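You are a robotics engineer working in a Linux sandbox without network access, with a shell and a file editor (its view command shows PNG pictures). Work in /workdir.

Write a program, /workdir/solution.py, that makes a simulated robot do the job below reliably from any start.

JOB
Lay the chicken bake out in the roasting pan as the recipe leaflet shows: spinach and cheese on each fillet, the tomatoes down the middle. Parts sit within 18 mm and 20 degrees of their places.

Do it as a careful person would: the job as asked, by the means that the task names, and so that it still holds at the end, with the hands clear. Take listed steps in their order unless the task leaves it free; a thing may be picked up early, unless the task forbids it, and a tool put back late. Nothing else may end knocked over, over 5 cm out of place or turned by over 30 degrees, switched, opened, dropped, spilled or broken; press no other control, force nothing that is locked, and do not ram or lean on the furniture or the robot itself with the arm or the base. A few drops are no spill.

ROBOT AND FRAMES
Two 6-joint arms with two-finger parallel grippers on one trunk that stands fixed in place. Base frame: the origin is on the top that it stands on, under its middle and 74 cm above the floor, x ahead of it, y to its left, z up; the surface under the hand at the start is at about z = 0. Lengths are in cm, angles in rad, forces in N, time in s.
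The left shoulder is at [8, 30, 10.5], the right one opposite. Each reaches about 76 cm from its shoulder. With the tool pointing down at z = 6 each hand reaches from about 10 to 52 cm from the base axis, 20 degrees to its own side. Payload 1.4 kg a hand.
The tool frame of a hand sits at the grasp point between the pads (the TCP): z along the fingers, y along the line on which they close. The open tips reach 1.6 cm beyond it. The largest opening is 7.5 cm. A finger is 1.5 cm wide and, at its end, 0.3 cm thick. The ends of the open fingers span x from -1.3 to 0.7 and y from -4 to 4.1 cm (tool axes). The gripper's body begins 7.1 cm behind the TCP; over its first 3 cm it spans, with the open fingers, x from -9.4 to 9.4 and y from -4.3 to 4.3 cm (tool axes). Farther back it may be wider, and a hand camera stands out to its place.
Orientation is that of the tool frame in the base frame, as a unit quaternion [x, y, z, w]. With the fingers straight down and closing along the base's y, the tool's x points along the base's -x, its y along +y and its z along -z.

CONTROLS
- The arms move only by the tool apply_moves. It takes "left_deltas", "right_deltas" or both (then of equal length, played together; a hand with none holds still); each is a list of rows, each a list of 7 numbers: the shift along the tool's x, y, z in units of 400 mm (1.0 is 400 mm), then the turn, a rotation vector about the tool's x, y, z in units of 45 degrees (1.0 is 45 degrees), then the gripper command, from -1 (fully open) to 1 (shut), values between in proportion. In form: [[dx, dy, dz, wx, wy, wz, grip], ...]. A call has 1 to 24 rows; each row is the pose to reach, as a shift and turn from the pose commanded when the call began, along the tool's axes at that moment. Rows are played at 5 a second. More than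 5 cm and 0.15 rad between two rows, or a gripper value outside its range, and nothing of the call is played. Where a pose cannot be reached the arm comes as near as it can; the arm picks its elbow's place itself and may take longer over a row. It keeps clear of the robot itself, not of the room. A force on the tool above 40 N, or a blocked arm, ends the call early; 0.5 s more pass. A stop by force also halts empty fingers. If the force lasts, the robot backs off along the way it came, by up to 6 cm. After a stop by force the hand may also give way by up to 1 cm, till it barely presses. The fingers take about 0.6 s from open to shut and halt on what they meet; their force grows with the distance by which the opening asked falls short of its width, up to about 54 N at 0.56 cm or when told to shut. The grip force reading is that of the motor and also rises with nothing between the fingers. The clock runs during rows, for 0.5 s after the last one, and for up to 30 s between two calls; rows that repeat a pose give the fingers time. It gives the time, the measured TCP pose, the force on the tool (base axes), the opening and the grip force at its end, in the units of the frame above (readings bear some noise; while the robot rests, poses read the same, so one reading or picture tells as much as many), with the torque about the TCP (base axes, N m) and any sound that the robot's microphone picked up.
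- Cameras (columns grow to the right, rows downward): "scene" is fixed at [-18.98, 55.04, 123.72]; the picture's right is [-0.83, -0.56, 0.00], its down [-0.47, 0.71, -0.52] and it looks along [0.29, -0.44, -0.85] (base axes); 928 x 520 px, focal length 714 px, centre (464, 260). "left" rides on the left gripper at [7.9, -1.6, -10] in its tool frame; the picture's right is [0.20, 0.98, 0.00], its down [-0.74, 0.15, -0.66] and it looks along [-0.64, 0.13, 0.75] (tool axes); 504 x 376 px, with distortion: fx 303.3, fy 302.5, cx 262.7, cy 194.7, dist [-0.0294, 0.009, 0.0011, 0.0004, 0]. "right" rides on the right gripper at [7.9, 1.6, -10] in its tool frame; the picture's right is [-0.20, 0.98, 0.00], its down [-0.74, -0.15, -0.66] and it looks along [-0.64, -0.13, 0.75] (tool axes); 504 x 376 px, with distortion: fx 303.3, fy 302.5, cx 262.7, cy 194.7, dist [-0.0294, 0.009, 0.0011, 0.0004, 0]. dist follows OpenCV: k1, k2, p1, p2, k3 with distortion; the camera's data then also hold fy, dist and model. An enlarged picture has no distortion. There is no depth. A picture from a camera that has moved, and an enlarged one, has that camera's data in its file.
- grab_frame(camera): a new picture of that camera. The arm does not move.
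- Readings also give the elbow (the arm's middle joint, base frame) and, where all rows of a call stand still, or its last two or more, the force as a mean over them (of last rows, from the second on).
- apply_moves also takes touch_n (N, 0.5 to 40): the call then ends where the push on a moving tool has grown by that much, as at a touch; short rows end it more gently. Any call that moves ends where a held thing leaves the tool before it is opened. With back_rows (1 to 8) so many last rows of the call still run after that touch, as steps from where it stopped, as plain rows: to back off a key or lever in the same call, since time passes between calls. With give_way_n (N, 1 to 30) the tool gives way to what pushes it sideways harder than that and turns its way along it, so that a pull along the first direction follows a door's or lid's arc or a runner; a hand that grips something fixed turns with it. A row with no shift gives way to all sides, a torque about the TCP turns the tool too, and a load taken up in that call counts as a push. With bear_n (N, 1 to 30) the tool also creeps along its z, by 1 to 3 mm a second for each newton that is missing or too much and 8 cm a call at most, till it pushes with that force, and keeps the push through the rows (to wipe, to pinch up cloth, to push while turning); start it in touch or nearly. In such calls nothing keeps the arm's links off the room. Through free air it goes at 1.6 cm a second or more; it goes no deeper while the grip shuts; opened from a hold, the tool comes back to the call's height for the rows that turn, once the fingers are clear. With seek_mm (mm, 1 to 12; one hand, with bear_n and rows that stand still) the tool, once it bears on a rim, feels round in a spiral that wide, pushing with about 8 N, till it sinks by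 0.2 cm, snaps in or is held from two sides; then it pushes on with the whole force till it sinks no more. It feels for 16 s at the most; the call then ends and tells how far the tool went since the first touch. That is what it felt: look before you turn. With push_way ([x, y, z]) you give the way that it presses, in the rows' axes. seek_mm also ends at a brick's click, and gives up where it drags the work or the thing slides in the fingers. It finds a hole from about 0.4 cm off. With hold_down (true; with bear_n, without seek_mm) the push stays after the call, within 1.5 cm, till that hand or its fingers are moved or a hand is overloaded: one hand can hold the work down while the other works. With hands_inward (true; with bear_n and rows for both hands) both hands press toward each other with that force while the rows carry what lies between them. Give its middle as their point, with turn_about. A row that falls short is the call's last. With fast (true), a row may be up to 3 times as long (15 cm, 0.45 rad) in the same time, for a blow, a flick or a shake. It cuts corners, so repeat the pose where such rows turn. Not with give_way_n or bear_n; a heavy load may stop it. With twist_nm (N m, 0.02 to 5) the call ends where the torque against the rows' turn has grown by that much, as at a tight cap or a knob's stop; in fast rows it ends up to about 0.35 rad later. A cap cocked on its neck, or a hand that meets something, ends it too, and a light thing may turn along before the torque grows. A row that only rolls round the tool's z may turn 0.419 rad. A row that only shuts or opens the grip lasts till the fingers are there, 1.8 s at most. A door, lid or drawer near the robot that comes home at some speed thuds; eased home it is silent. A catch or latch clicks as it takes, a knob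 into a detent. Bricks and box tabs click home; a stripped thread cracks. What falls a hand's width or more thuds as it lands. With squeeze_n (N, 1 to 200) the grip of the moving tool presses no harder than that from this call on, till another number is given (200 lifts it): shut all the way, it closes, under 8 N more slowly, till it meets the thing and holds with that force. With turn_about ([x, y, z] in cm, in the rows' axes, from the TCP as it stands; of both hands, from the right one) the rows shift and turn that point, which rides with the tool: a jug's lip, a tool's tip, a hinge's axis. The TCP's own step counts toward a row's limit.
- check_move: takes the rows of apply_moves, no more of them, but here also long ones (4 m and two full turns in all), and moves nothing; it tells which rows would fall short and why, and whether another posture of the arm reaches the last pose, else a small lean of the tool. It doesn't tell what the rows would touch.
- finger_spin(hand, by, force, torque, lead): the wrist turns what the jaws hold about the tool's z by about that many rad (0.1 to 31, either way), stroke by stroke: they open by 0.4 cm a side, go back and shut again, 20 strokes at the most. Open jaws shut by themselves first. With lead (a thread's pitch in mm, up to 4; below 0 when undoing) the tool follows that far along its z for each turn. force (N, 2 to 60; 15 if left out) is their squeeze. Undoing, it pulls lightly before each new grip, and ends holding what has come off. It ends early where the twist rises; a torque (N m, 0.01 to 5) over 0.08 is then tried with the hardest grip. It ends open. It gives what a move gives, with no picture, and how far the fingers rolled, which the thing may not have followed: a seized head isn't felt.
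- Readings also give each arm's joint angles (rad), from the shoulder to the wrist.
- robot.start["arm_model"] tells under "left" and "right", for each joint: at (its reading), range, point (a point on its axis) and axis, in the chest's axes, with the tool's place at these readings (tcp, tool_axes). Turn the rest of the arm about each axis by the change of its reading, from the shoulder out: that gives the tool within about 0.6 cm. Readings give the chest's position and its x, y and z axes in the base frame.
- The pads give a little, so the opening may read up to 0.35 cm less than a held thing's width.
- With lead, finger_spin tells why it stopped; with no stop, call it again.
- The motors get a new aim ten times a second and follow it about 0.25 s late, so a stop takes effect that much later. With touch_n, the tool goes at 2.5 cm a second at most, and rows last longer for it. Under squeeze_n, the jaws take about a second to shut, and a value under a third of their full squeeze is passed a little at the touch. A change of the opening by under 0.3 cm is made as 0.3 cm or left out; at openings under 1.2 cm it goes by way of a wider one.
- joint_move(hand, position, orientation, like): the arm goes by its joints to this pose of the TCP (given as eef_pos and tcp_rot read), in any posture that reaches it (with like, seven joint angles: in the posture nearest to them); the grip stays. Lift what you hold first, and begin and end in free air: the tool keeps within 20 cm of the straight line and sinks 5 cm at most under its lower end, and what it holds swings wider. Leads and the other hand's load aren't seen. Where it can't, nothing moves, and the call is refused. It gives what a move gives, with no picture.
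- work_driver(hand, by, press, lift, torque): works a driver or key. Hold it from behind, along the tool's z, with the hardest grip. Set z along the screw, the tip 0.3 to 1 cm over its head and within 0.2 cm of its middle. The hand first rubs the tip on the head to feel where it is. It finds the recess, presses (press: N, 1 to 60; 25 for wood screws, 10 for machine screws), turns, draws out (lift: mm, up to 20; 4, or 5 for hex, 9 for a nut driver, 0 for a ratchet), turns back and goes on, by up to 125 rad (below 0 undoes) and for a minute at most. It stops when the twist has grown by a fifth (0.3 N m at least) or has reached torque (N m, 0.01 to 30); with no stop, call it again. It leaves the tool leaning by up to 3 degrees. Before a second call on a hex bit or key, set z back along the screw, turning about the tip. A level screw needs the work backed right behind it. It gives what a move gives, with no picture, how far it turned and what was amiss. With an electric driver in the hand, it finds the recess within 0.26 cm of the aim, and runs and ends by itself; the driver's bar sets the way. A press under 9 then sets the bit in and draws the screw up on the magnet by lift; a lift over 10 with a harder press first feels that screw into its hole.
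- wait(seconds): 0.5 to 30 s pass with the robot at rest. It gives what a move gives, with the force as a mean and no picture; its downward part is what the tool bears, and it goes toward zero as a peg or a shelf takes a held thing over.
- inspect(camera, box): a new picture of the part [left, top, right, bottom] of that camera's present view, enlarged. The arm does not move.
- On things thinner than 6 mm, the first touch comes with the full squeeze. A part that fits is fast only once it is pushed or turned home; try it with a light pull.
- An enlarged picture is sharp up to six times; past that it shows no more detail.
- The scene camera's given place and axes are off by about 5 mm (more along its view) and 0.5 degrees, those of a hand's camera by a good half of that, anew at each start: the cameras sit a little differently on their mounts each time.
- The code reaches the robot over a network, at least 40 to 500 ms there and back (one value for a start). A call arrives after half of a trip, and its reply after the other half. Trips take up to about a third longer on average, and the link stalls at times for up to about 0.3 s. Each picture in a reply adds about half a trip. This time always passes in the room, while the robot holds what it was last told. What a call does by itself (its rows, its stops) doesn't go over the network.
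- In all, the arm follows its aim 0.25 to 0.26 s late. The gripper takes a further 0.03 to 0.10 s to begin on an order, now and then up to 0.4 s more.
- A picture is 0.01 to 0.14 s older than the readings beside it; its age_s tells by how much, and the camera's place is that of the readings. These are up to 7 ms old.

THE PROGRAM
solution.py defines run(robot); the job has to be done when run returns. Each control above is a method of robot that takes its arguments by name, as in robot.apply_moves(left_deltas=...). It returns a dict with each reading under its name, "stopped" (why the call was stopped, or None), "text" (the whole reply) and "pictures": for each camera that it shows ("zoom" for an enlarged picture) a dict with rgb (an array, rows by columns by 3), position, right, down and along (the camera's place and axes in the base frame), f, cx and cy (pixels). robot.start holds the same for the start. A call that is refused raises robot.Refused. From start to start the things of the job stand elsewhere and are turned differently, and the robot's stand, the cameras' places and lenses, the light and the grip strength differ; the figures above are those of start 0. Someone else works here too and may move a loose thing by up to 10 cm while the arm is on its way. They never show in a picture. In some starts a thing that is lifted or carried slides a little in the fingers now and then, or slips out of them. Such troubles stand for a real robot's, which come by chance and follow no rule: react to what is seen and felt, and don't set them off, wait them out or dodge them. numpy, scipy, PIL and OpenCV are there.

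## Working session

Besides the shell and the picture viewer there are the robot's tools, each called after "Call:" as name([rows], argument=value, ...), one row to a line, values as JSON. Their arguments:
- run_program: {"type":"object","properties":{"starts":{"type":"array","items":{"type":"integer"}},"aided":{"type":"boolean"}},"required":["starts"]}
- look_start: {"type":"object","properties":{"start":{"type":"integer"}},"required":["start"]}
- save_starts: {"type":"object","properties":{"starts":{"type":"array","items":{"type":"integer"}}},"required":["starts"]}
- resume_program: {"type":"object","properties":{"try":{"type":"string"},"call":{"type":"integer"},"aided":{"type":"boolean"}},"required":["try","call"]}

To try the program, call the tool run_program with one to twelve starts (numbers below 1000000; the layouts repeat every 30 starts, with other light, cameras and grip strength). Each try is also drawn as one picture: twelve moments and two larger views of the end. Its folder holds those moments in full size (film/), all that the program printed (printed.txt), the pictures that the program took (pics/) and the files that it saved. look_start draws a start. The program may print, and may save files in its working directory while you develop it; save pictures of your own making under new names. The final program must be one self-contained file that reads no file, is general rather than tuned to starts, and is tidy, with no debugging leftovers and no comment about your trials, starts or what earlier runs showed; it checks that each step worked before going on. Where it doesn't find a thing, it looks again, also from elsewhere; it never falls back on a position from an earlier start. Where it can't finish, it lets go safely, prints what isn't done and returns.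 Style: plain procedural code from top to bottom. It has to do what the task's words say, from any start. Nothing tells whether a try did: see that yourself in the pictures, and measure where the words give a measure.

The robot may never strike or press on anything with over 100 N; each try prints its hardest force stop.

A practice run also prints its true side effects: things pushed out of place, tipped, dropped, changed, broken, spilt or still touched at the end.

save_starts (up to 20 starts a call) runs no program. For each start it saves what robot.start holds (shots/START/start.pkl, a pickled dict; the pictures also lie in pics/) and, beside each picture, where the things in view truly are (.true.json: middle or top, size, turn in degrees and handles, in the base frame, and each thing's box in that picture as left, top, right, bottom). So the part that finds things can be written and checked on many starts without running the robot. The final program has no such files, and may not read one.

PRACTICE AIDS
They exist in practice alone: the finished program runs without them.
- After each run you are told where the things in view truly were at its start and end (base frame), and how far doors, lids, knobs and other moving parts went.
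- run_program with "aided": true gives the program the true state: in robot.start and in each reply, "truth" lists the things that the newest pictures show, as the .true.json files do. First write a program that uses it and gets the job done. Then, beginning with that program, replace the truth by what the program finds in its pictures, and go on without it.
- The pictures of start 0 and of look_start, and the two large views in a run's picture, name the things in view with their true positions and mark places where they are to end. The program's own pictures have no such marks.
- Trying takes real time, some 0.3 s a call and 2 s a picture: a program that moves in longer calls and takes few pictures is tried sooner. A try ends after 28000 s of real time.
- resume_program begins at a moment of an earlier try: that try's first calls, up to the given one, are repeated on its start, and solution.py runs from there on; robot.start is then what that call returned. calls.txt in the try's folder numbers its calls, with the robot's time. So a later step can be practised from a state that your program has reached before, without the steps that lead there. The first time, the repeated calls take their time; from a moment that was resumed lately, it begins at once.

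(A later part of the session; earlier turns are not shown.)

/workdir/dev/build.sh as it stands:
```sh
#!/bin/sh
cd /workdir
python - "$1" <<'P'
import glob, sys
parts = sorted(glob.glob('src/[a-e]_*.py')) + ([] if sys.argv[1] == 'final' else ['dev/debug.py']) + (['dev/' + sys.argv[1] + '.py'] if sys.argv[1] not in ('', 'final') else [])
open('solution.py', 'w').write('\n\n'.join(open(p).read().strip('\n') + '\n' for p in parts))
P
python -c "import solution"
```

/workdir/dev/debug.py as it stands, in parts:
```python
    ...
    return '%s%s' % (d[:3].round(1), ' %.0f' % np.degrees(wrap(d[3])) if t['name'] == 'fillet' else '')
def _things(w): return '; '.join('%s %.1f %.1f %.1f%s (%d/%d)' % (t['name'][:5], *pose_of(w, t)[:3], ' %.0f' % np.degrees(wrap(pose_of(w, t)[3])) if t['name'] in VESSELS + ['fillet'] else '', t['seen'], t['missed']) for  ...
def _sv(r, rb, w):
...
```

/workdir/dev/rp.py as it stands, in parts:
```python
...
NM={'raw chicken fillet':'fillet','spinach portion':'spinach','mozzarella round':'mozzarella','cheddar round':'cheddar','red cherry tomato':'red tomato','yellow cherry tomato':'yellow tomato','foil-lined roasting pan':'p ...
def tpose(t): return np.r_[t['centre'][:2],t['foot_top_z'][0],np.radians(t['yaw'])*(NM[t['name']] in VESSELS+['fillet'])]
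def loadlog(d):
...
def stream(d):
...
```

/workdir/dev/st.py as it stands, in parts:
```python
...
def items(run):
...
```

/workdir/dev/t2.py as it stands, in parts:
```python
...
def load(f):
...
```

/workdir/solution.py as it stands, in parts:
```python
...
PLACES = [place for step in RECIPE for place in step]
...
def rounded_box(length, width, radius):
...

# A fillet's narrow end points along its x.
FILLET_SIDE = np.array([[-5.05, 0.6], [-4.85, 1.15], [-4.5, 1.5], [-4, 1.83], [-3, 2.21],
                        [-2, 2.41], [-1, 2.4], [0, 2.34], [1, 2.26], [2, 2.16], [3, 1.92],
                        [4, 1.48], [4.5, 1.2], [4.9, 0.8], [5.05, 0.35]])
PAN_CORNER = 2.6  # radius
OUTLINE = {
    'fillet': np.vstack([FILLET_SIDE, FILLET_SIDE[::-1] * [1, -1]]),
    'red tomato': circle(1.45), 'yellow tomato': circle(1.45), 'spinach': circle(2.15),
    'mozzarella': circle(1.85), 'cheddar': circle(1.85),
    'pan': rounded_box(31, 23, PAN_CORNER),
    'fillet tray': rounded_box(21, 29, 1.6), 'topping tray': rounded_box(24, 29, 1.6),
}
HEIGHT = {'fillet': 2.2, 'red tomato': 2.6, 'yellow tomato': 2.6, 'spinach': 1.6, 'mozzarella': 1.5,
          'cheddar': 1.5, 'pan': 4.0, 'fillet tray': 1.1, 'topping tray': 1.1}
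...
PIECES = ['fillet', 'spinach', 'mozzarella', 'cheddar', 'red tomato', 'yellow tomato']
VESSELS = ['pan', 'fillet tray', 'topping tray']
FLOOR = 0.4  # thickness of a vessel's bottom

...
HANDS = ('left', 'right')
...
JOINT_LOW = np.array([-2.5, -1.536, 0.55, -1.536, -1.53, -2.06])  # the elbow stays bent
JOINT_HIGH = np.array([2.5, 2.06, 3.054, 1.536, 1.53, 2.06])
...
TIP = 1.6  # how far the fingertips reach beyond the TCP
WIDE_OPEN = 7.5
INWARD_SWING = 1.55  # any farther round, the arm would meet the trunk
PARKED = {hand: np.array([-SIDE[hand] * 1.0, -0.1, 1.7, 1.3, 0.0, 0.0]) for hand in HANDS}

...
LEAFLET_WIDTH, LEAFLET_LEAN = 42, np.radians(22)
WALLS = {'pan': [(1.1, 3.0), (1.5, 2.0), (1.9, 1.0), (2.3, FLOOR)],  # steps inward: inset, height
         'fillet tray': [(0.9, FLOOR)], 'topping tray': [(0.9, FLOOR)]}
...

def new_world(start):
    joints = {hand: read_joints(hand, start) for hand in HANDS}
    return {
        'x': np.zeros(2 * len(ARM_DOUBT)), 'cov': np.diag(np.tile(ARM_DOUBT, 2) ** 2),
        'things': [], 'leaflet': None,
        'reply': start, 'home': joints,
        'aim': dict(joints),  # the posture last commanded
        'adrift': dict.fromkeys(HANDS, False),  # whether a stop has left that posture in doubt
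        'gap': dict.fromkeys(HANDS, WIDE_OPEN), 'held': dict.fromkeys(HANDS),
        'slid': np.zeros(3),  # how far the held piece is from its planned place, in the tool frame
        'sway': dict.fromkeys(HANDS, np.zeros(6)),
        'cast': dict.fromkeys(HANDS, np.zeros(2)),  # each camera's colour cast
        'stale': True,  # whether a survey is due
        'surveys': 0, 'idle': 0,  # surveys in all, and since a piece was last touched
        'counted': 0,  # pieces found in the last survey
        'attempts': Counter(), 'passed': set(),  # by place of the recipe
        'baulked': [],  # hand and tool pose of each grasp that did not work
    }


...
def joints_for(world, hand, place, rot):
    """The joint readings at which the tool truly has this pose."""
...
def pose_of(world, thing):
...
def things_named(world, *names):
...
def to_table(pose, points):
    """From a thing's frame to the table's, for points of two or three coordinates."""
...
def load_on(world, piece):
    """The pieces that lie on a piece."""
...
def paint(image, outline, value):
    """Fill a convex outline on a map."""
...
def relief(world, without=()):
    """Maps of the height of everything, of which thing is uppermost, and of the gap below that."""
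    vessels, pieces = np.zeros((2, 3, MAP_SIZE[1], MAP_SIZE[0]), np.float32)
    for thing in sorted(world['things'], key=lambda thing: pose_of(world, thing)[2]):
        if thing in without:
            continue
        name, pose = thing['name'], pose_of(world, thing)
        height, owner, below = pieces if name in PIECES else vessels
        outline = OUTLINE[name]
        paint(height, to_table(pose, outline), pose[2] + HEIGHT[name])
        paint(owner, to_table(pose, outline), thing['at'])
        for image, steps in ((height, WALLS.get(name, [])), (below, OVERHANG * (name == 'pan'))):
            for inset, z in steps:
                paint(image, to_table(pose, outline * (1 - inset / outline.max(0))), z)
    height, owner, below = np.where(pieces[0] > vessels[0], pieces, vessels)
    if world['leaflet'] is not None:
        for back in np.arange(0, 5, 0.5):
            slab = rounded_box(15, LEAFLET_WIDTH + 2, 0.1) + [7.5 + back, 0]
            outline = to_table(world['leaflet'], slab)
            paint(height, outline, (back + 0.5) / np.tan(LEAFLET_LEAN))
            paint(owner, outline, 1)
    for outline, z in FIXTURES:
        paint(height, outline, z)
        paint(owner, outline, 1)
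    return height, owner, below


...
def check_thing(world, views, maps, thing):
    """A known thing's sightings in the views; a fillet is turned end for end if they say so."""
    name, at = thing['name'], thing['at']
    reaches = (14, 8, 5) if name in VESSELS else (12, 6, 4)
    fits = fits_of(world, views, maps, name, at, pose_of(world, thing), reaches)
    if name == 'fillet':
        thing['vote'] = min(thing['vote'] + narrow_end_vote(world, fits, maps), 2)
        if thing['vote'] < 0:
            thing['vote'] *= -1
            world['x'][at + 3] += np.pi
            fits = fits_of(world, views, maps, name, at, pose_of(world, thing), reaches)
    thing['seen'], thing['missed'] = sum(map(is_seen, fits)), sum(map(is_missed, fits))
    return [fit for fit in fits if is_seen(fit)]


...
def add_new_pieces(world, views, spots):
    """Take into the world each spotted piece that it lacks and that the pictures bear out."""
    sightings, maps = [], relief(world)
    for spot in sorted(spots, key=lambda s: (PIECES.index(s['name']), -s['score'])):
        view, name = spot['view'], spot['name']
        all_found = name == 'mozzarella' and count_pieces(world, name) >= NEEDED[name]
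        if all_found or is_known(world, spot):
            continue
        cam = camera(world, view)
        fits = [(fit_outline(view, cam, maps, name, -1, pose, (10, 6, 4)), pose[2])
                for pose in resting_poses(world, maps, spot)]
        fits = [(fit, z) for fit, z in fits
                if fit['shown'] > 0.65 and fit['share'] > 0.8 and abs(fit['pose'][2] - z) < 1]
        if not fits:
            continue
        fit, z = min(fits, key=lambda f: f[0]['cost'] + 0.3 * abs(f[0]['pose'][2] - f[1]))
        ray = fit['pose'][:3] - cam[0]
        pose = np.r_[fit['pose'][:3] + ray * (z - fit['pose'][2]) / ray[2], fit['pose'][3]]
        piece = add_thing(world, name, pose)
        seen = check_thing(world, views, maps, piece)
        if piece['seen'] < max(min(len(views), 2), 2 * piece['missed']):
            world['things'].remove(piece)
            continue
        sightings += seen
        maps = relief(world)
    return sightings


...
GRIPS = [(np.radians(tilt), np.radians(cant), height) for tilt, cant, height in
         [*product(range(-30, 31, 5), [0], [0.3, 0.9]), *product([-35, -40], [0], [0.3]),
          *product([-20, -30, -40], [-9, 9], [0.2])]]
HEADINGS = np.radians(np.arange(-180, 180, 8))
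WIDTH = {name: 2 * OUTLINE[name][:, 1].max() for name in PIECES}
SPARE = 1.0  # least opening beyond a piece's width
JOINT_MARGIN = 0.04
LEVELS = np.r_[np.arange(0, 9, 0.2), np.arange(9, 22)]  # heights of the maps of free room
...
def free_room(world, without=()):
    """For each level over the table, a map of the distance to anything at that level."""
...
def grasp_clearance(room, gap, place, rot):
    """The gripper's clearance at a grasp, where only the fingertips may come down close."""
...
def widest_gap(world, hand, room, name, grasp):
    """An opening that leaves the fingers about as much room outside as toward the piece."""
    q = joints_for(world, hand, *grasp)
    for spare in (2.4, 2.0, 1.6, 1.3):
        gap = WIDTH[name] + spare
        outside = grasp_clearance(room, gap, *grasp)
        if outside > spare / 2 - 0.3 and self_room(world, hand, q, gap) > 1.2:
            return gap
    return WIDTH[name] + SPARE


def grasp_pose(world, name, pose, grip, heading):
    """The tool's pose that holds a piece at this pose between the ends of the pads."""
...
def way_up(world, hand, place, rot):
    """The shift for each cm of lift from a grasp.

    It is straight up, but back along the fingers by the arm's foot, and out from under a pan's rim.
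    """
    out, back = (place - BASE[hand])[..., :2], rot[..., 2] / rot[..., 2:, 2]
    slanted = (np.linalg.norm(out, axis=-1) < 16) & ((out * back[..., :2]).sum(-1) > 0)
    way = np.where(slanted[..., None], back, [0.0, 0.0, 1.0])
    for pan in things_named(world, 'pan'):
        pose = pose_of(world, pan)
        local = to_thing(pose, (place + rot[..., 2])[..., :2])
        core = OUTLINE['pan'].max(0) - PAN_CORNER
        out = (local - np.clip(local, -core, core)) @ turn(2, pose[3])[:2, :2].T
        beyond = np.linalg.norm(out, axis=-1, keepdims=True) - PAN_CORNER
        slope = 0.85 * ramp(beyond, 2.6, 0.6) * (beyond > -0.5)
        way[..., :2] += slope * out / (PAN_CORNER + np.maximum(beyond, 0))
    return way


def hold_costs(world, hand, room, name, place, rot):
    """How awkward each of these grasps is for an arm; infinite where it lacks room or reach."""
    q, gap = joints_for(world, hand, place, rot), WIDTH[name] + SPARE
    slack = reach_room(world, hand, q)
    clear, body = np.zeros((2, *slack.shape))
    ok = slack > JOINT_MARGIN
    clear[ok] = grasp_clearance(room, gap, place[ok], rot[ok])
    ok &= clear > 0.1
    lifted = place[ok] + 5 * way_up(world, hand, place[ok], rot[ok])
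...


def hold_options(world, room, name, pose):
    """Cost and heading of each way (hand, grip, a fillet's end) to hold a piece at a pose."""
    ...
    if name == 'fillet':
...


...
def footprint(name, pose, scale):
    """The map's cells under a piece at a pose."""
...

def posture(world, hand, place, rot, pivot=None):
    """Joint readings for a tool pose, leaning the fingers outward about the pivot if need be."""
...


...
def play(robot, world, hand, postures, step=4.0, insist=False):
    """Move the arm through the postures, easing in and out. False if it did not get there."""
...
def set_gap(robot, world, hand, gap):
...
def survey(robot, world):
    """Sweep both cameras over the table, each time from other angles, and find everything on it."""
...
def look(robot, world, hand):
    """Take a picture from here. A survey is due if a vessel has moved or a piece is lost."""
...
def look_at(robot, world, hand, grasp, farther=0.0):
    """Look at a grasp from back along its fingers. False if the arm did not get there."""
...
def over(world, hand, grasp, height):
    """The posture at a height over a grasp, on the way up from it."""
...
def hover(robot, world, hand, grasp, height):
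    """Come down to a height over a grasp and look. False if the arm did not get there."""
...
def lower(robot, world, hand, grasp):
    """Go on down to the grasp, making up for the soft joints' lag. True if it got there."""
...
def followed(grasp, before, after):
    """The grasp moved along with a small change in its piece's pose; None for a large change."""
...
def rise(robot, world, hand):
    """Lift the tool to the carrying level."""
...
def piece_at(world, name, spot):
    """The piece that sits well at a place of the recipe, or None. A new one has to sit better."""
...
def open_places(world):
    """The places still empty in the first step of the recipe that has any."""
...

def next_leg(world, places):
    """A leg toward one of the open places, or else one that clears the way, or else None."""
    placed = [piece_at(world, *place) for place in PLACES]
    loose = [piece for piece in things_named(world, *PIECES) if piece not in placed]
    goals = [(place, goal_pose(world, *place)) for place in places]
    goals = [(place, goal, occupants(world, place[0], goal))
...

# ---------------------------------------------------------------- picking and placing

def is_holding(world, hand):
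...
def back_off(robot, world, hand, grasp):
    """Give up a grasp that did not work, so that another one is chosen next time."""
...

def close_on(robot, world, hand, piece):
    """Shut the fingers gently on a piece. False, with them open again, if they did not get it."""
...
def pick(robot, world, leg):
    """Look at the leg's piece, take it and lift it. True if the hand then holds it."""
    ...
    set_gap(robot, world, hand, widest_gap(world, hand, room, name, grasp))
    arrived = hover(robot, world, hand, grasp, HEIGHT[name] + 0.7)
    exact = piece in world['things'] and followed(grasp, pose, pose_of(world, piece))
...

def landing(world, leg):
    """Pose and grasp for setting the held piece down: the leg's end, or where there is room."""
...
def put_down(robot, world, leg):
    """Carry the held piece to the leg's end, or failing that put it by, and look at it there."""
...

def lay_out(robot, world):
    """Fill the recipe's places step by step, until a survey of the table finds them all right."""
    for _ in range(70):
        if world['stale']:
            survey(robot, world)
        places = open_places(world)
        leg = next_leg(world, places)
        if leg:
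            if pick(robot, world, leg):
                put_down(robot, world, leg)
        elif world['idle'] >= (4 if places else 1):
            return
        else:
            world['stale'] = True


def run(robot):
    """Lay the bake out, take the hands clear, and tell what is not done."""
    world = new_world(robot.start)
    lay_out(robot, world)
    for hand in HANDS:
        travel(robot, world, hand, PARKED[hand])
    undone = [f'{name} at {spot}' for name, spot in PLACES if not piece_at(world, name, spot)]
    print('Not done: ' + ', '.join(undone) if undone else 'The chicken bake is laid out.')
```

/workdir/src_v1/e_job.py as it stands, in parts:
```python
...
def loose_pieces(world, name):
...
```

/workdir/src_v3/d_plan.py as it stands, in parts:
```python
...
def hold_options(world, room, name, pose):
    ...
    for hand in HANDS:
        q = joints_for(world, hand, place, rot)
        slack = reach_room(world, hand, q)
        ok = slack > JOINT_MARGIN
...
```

View /tmp/a.png

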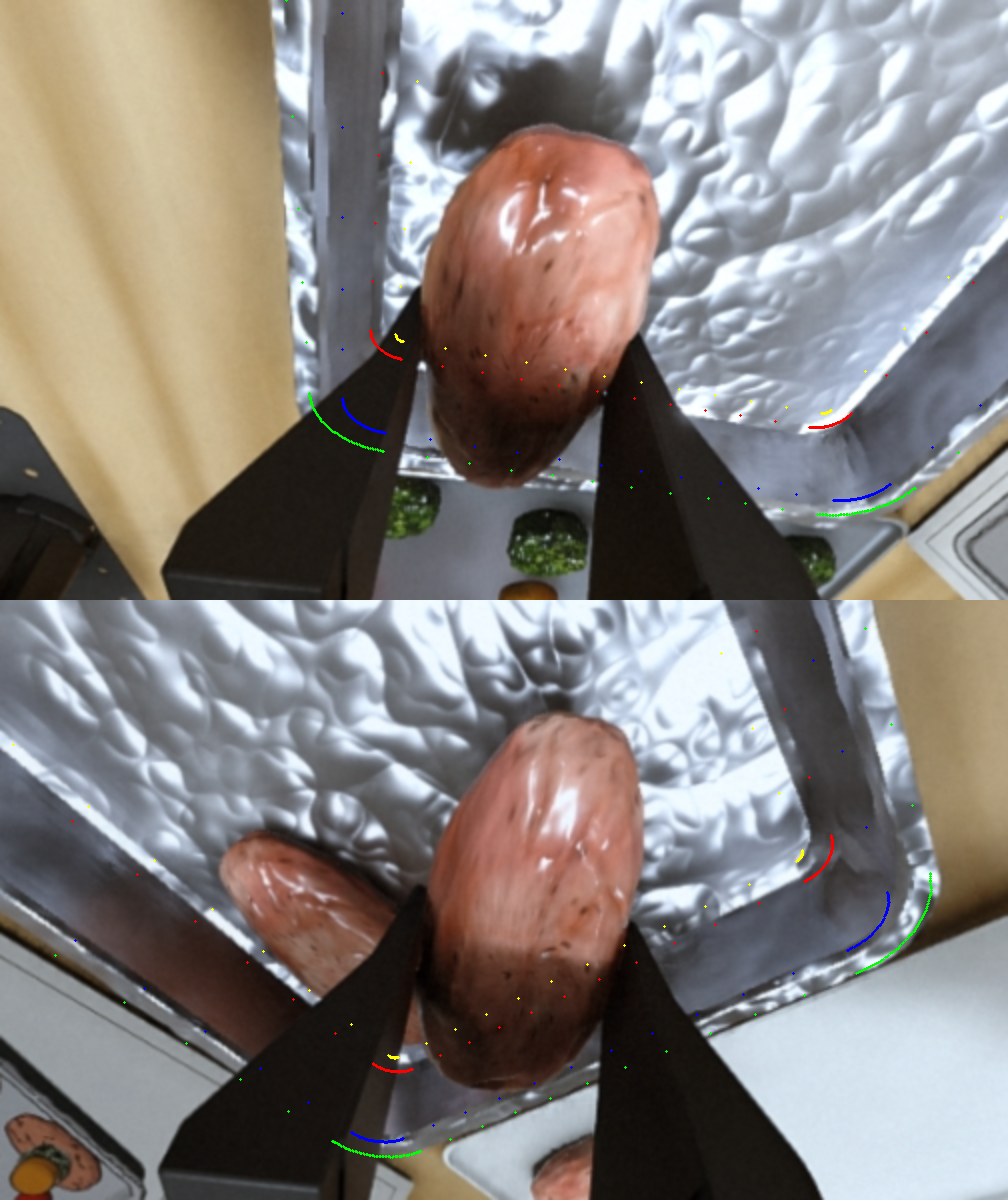

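```bash
cd /workdir && python - <<'E'
def sub(f,a,b,n=1):
    s=open(f).read(); assert s.count(a)==n,(f,a,s.count(a)); open(f,'w').write(s.replace(a,b))
def cut(f,a,b,new):
    s=open(f).read(); i=s.index(a); j=s.index(b,i); open(f,'w').write(s[:i]+new+s[j:])
A,B,C,D,J=['src/'+n+'.py' for n in ('a_facts','b_world','c_fit','d_plan','e_job')]
sub(A,"PAN_CORNER = 2.6  # radius\n","")
sub(A,"""    'pan': rounded_box(31, 23, PAN_CORNER),
    'fillet tray': rounded_box(21, 29, 1.6), 'topping tray': rounded_box(24, 29, 1.6),
""","""    **{name: rounded_box(*size) for name, size in VESSELS.items()},
""")
sub(A,"VESSELS = ['pan', 'fillet tray', 'topping tray']\n","")
sub(A,"# A fillet's narrow end points along its x.\n","""# Length, width and radius of the corners.
VESSELS = {'pan': (31, 23, 2.6), 'fillet tray': (21, 29, 1.6), 'topping tray': (24, 29, 1.6)}

# A fillet's narrow end points along its x.
""")
cut(B,"WALLS = {","\n\ndef new_world","""
# A vessel's wall in steps inward: inset, and the height there. The pan's rim has a gap below it.
WALLS = {'pan': [(0.9, 3.2), (1.1, 2.4), (1.3, 1.6), (1.5, 0.9), (1.7, FLOOR)],
         'fillet tray': [(0.9, FLOOR)], 'topping tray': [(0.9, FLOOR)]}
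OVERHANG = {'pan': [(0, 2.5), (0.5, 1.9), (0.75, 1.0), (0.9, 0)]}
""")
cut(B,"        outline = OUTLINE[name]\n        paint(height","    height, owner, below = np.where","""        paint(height, to_table(pose, OUTLINE[name]), pose[2] + HEIGHT[name])
        paint(owner, to_table(pose, OUTLINE[name]), thing['at'])
        for image, steps in ((height, WALLS), (below, OVERHANG)):
            for inset, z in steps.get(name, []):
                size = VESSELS[name] - inset * np.array([2, 2, 1])
                paint(image, to_table(pose, rounded_box(*size)), z)
""")
sub(B,"""        'baulked': [],  # hand and tool pose of each grasp that did not work
""","""        'baulked': [],  # hand and tool pose of each grasp that did not work
        'spare': SPARE, 'pushes': 0,
""")
sub(D,"SPARE = 1.0  # least opening beyond a piece's width\n","")
sub(A,"WIDE_OPEN = 7.5\n","WIDE_OPEN = 7.5\nSPARE, TIGHT = 1.0, 0.4  # least opening beyond a piece's width: as a rule, and as a last resort\n")
sub(D,"""    return WIDTH[name] + SPARE
""","""    return WIDTH[name] + (SPARE if grasp_clearance(room, WIDTH[name] + SPARE, *grasp) > 0 else
                          world['spare'])
""")
sub(D,"""        core = OUTLINE['pan'].max(0) - PAN_CORNER
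""","""        radius = VESSELS['pan'][2]
        core = OUTLINE['pan'].max(0) - radius
""")
sub(D,"PAN_CORNER","radius",2)
sub(D,"def hold_costs(world, hand, room, name, place, rot):","def hold_costs(world, hand, room, gap, place, rot):")
sub(D,"    q, gap = joints_for(world, hand, place, rot), WIDTH[name] + SPARE\n","    q = joints_for(world, hand, place, rot)\n")
cut(D,"def hold_options(","    if name == 'fillet':\n        return costs",'''def grip_costs(world, room, name, pose, headings, gap):
    """The cost of each hand, grip and heading for fingers that come down at a piece's pose."""
    grasps = [grasp_pose(world, name, pose, grip, headings) for grip in GRIPS]
    place, rot = map(np.array, zip(*grasps))
    effort = np.array([[0.5 * (tilt / 0.35) ** 2 + 20 * abs(cant) + 0.75 * (height > 0.5)]
                       for tilt, cant, height in GRIPS])
    return effort + np.array([hold_costs(world, hand, room, gap, place, rot) for hand in HANDS])


def hold_options(world, room, name, pose):
    """Cost and heading of each way (hand, grip, a fillet's end) to hold a piece at a pose."""
    headings = pose[3] + np.array([0, np.pi]) if name == 'fillet' else HEADINGS
    costs = grip_costs(world, room, name, pose, headings, WIDTH[name] + world['spare'])
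''')
sub(D,"def posture(world,",'''def way_out(world, room, name, pose, way):
    """How far a piece has to slide one way until it can be taken with ease; None if it cannot."""
    level = room[np.searchsorted(LEVELS, pose[2] + 0.6)]
    for distance in np.arange(1.5, 20, 1.5):
        if level[footprint(name, pose + distance * way, 0.85)].min() < 0:
            return None
        if hold_options(world, room, name, pose + distance * way)[0].min() < 4:
            return distance
    return None


def push_options(world, piece):
    """The short pushes with shut fingers that bring a hemmed-in piece toward free room."""
    name, pose = piece['name'], pose_of(world, piece)
    room, room_without = free_room(world), free_room(world, [piece])
    if load_on(world, piece) or np.isfinite(hold_options(world, room_without, name, pose)[0]).any():
        return
    for angle in np.radians(np.arange(0, 360, 15)):
        way = np.array([np.cos(pose[3] + angle), np.sin(pose[3] + angle), 0, 0])
        distance = way_out(world, room_without, name, pose, way)
        if distance is None:
            continue
        start = pose + way * ((OUTLINE[name] @ [np.cos(angle), np.sin(angle)]).min() - 0.9)
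        shift = way * (min(distance, 5) + 0.8)
        headings = pose[3] + angle + np.arange(4) * np.pi / 2
        costs = np.max([grip_costs(world, around, name, start + part * shift, headings, 0)
                        for around, part in ((room, 0), (room_without, 0.5), (room_without, 1))], 0)
        costs += [1, 0, 1, 0]  # a finger pushes straighter with its broad side
        hand, grip, side = np.unravel_index(costs.argmin(), costs.shape)
        askew = (name == 'fillet') * abs(np.sin(2 * angle))
        if np.isfinite(costs.min()):
            yield {'piece': piece, 'hand': HANDS[hand], 'shift': shift[:3],
                   'grasp': grasp_pose(world, name, start, GRIPS[grip], headings[side]),
                   'cost': costs.min() + 0.3 * distance + 4 * askew}


def posture(world,''')
sub(J,'''def next_leg(world, places):
    """A leg toward one of the open places, or else one that clears the way, or else None."""
    placed = [piece_at(world, *place) for place in PLACES]
    loose = [piece for piece in things_named(world, *PIECES) if piece not in placed]
''','''def loose_pieces(world, *names):
    """Such pieces as are not yet at a place of the recipe."""
    placed = [piece_at(world, *place) for place in PLACES]
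    return [piece for piece in things_named(world, *names) if piece not in placed]


def next_leg(world, places, spare):
    """A leg toward one of the open places, or else one that clears the way, or else None."""
    world['spare'] = spare
    loose = loose_pieces(world, *PIECES)
''')
sub(J,'''# ---------------------------------------------------------------- picking and placing
''','''def next_push(world, places):
    """The best push for a hemmed-in piece that one of the open places needs, or None."""
    pieces = loose_pieces(world, *(name for name, _ in places)) if world['pushes'] < 8 else []
    pushes = [push for piece in pieces for push in push_options(world, piece)]
    return min(pushes, key=lambda push: push['cost'], default=None)


# ---------------------------------------------------------------- picking and placing
''')
sub(J,'''def close_on(robot''','''def come_down(robot, world, hand, piece, pose, grasp):
    """Bring the fingers down at a piece, following it in a last look. Their pose then, or None."""
    arrived = hover(robot, world, hand, grasp, HEIGHT[piece['name']] + 0.7)
    exact = piece in world['things'] and followed(grasp, pose, pose_of(world, piece))
    if arrived and not exact:
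        rise(robot, world, hand)
        return None
    world['idle'] = 0
    if arrived and lower(robot, world, hand, exact):
        return exact
    back_off(robot, world, hand, grasp)
    return None


def close_on(robot''')
cut(J,"    arrived = hover(robot, world, hand, grasp, HEIGHT[name] + 0.7)","    world['things'].remove(piece)\n    leg['from']","""    exact = come_down(robot, world, hand, piece, pose, grasp)
    if not exact:
        return False
    if not close_on(robot, world, hand, piece):
        back_off(robot, world, hand, grasp)
        return False
""")
sub(J,'''def landing(world, leg):''','''def nudge(robot, world, push):
    """Push a piece a short way with the shut fingers, and look for it anew."""
    hand, piece, grasp = push['hand'], push['piece'], push['grasp']
    pose = pose_of(world, piece)
    world['pushes'] += 1
    if not look_at(robot, world, hand, grasp):
        back_off(robot, world, hand, grasp)
        return
    if world['stale'] or piece not in world['things']:
        return
    set_gap(robot, world, hand, 0)
    exact = come_down(robot, world, hand, piece, pose, grasp)
    if exact:
        place, rot = exact
        lag = world['aim'][hand] - over(world, hand, exact, 0)
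        line = [posture(world, hand, place + part * push['shift'], rot) + lag
                for part in (0.25, 0.5, 0.75, 1, 0.9)]
        play(robot, world, hand, np.clip(line, JOINT_LOW, JOINT_HIGH), 0.6)
        world['things'].remove(piece)
        rise(robot, world, hand)
        look_at(robot, world, hand, (place + 1.5 * push['shift'], rot), 4)
    world['idle'] = 1


def landing(world, leg):''')
cut(J,"def lay_out(","def run(",'''def lay_out(robot, world):
    """Fill the recipe's places step by step, until a survey of the table finds them all right.

    Where a fresh survey leaves no easy move, a piece is pushed free or taken with less room.
    """
    for _ in range(70):
        if world['stale']:
            survey(robot, world)
        places = open_places(world)
        leg, push = next_leg(world, places, SPARE), None
        if not leg and world['idle'] and world['surveys'] < 12:
            push = next_push(world, places)
            leg = None if push else next_leg(world, places, TIGHT)
        if push:
            nudge(robot, world, push)
        elif leg:
            if pick(robot, world, leg):
                put_down(robot, world, leg)
        elif world['idle'] >= (4 if places else 1):
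            return
        else:
            world['stale'] = True


''')
E
sed -i "s/VESSELS + \['fillet'\]/[*VESSELS, 'fillet']/;s/VESSELS+\['fillet'\]/[*VESSELS,'fillet']/" dev/*.py; grep -n "VESSELS" src/*.py | grep -v "in VESSELS\|\*VESSELS"; sh dev/build.sh final; awk 'length>100' solution.py; cd dev; cat > st2.py <<'E'
from rp import *
import time
np.set_printoptions(precision=1,suppress=True,linewidth=200)
if not os.path.exists('/tmp/stuck.pkl'):
    pickle.dump([(r,e[1]['n'],e[2]) for r in sorted(os.path.basename(d) for d in glob.glob('/workdir/runs/026_*')) for e in stream(r) if not isinstance(e,dict) and e[0]=='world' and e[1]['tag']=='stuck'],open('/tmp/stuck.pkl','wb'))
def d(w,leg): return leg and (leg['piece']['name'],pose_of(w,leg['piece']),leg['hand'],np.degrees(GRIPS[leg['way'][1]][:2]),GRIPS[leg['way'][1]][2],leg['place'])
for r,n,w in pickle.load(open('/tmp/stuck.pkl','rb')):
    w.update(spare=SPARE,pushes=0);P=open_places(w);t=time.time()
    print(r,n,P[0][0],'\n  normal',d(w,next_leg(w,P,SPARE)));p=next_push(w,P)
    print('  push',p and (pose_of(w,p['piece']),p['hand'],p['shift'],p['grasp'][0],p['grasp'][1][:,2],round(p['cost'],1)))
    print('  tight',d(w,next_leg(w,P,TIGHT)),'%.0fs'%(time.time()-t))
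E
python st2.py
```

```text
src/a_facts.py:48:VESSELS = {'pan': (31, 23, 2.6), 'fillet tray': (21, 29, 1.6), 'topping tray': (24, 29, 1.6)}
src/b_world.py:165:                size = VESSELS[name] - inset * np.array([2, 2, 1])
src/b_world.py:186:          'spinach': 'green', **dict.fromkeys(VESSELS, 'grey')}
src/c_fit.py:230:    for name in sorted(VESSELS, key=lambda name: not things_named(world, name)):
src/d_plan.py:101:        radius = VESSELS['pan'][2]
026_start33 847 fillet 
  normal None
  push (array([36., 14., -0.,  3.]), 'left', array([5.8, 0.7, 0. ]), array([30.1, 13.7,  2. ]), array([ 0. , -0.3, -0.9]), np.float64(9.2))
  tight None 3s
026_start33 1787 fillet 
  normal None
  push (array([35.9, 14. ,  0. ,  3. ]), 'left', array([5.8, 0.7, 0. ]), array([30.1, 13.7,  2.7]), array([ 0.1, -0.4, -0.9]), np.float64(8.9))
  tight None 3s
026_start41 1997 mozzarella 
  normal None
  push None
  tight None 0s
026_start46 2380 spinach 
  normal None
  push None
  tight None 18s
026_start53 1120 red tomato 
  normal ('red tomato', array([ 43.7, -13.3,   0.4,  -0. ]), 'right', array([20.,  0.]), 0.3, ('red tomato', (9.9, 0)))
  push None
  tight ('red tomato', array([ 43.7, -13.3,   0.4,  -0. ]), 'right', array([15.,  0.]), 0.3, ('red tomato', (9.9, 0))) 0s
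026_start55 982 fillet 
  normal None
  push (array([41.3, 35.4,  0.4,  2.8]), 'left', array([ 3.5, -1.4,  0. ]), array([35.8, 37.6,  2.3]), array([ 0.,  0., -1.]), np.float64(3.9))
  tight None 8s
026_start57 2288 cheddar 
  normal ('cheddar', array([44.4, -3.3,  0.4,  0. ]), 'left', array([20.,  0.]), 0.9, ('cheddar', (-6.5, -5.5)))
  push None
  tight ('cheddar', array([44.4, -3.3,  0.4,  0. ]), 'left', array([15.,  0.]), 0.3, ('cheddar', (-6.5, -5.5))) 6s
```

```bash
cd /workdir; ls; ls src dev; wc -l src/* solution.py; cat dev/build.sh; cat dev/stress.py; cat dev/resume.py
```

```text
dev
pics
runs
shots
solution.py
src
src_v1
src_v10a
src_v2
src_v3
src_v4
src_v5
src_v6
src_v7
src_v8
src_v9
start0
dev:
a.png
aim.py
b.png
bound.pkl
build.sh
c1.py
c2.py
c3.npy
c3.py
c4.py
c5.py
c6.py
c7.npy
c7.py
c8.py
calls.py
cam_008_start16.pkl
cam_009_start16.pkl
cam_011_start16.pkl
cams.pkl
common.py
cov.py
cov2.py
cov3.py
crops.py
d1.py
d2.py
d3.py
d4.py
d5.py
debug.py
edges.pkl
ev.sh
ev2.py
exp1.py
exp2.py
exp3.py
exp5.py
exp6.py
exp7.py
f1.txt
f2.txt
fake.py
fitmodel.py
held_016_start11.pkl
held_016_start14.pkl
held_016_start19.pkl
held_016_start2.pkl
held_016_start4.pkl
held_016_start9.pkl
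kin.py
leaflet_rect.png
mkds.py
moves.py
o.png
p25.py
p25b.py
pv.py
r25.py
red.py
resume.py
rp.py
s0.png
s1.png
s2.png
sheet.py
sol_v8.py
sol_v9.py
st.py
st2.py
stats.py
stress.py
stuck.py
sv.py
sv2.py
t1.py
t10.py
t11.py
t12.py
t12b.py
t13.py
t14.py
t15.py
t16.py
t17.py
t18.py
t19.py
t2.py
t20.py
t21.py
t3.py
t4.py
t5.py
t6.py
t7.py
t8.py
t9.py
txt.py
vis.py
wall.py

src:
a_facts.py
b_world.py
c_fit.py
d_plan.py
e_job.py
   207 src/a_facts.py
   359 src/b_world.py
   462 src/c_fit.py
   323 src/d_plan.py
   534 src/e_job.py
  1893 solution.py
  3778 total
#!/bin/sh
cd /workdir
python - "$1" <<'P'
import glob, sys
parts = sorted(glob.glob('src/[a-e]_*.py')) + ([] if sys.argv[1] == 'final' else ['dev/debug.py']) + (['dev/' + sys.argv[1] + '.py'] if sys.argv[1] not in ('', 'final') else [])
open('solution.py', 'w').write('\n\n'.join(open(p).read().strip('\n') + '\n' for p in parts))
P
python -c "import solution"
# ======== stress test: pieces are let go of on purpose along the way
_P = {'fillet': 0.45, 'spinach': 0.35, 'mozzarella': 0.35, 'cheddar': 0.35}
_put_down, _move_freely = put_down, move_freely
def put_down(rb, w, leg):
    rng = _S.setdefault('rng', np.random.default_rng(int(rb.start['pictures']['left']['rgb'].sum())))
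    t = leg['piece']; _S['drop'] = not t.get('dropped') and rng.random() < _P.get(t['name'], 0.4) and _EV['drop'] < 7 and np.linalg.norm(leg['to'][:2] - leg['from'][0][:2]) > 14
    t['dropped'] = t.get('dropped') or _S['drop']
    _put_down(rb, w, leg)
def move_freely(rb, w, h, goal):
    if _S.get('drop') and w['held'][h]:
        _S['drop'] = False; _EV['drop'] += 1
        path = joint_path([w['aim'][h], *route(w, h, goal, 1.5)]); P = true_tool(w, h, path)[0]
        d = np.r_[0, np.cumsum(np.linalg.norm(np.diff(P[:, :2], axis=0), axis=1))]
        k = min(np.searchsorted(d, _S['rng'].uniform(0.15, 1.0) * d[-1]), len(d) - 1)
        play(rb, w, h, [*path[10:k:10], path[k]])
        rb.apply_moves(**{h + '_deltas': [[0, 0, 0, 0, 0, 0, -0.9]] * 4})
        w['reply'] = rb.apply_moves(**{h + '_deltas': [[0, 0, 0, 0, 0, 0, 1]] * 5})
        _p('  DROP call', rb.n, w['held'][h]['name'], P[k], 'pan frame', to_thing(pose_of(w, things_named(w, 'pan')[0]), P[k]))
        return False
    return _move_freely(rb, w, h, goal)
def lay_out(rb, w):
    skipped = set()
    for _ in range(80):
        if w['stale']: survey(rb, w)
        open_places(w)
        steps = [[p for p in step if p not in w['passed'] and p not in skipped and (p[0] not in UNDER or (UNDER[p[0]], p[1]) not in skipped or skipped.add(p))] for step in RECIPE]
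        places = next((s for s in steps if s), [])
        leg = next_leg(w, places)
        if leg:
            if pick(rb, w, leg): put_down(rb, w, leg)
        elif w['idle'] >= 1:
            if not places: return
            _p('STUCK call', rb.n, places, 'lacking', dict(NEEDED - Counter(t['name'] for t in w['things']))); _snap('stuck', rb, w); _EV['stuck'] += 1
            skipped |= set(places)
        else: w['stale'] = True
# ======== resuming: the arms' home posture is the one of a start
_nw = new_world
def new_world(start):
    w = _nw(start)
    w['home'] = {'left': np.array([-.005, .435, 1.272, 1.429, .011, -.012]), 'right': np.array([.003, .433, 1.272, 1.429, -.009, .012])}
    w['adrift'] = dict.fromkeys(HANDS, True); w['gap'] = {h: start[h + '_finger_gap'] for h in HANDS}
    return w
del RECIPE[2:]
```

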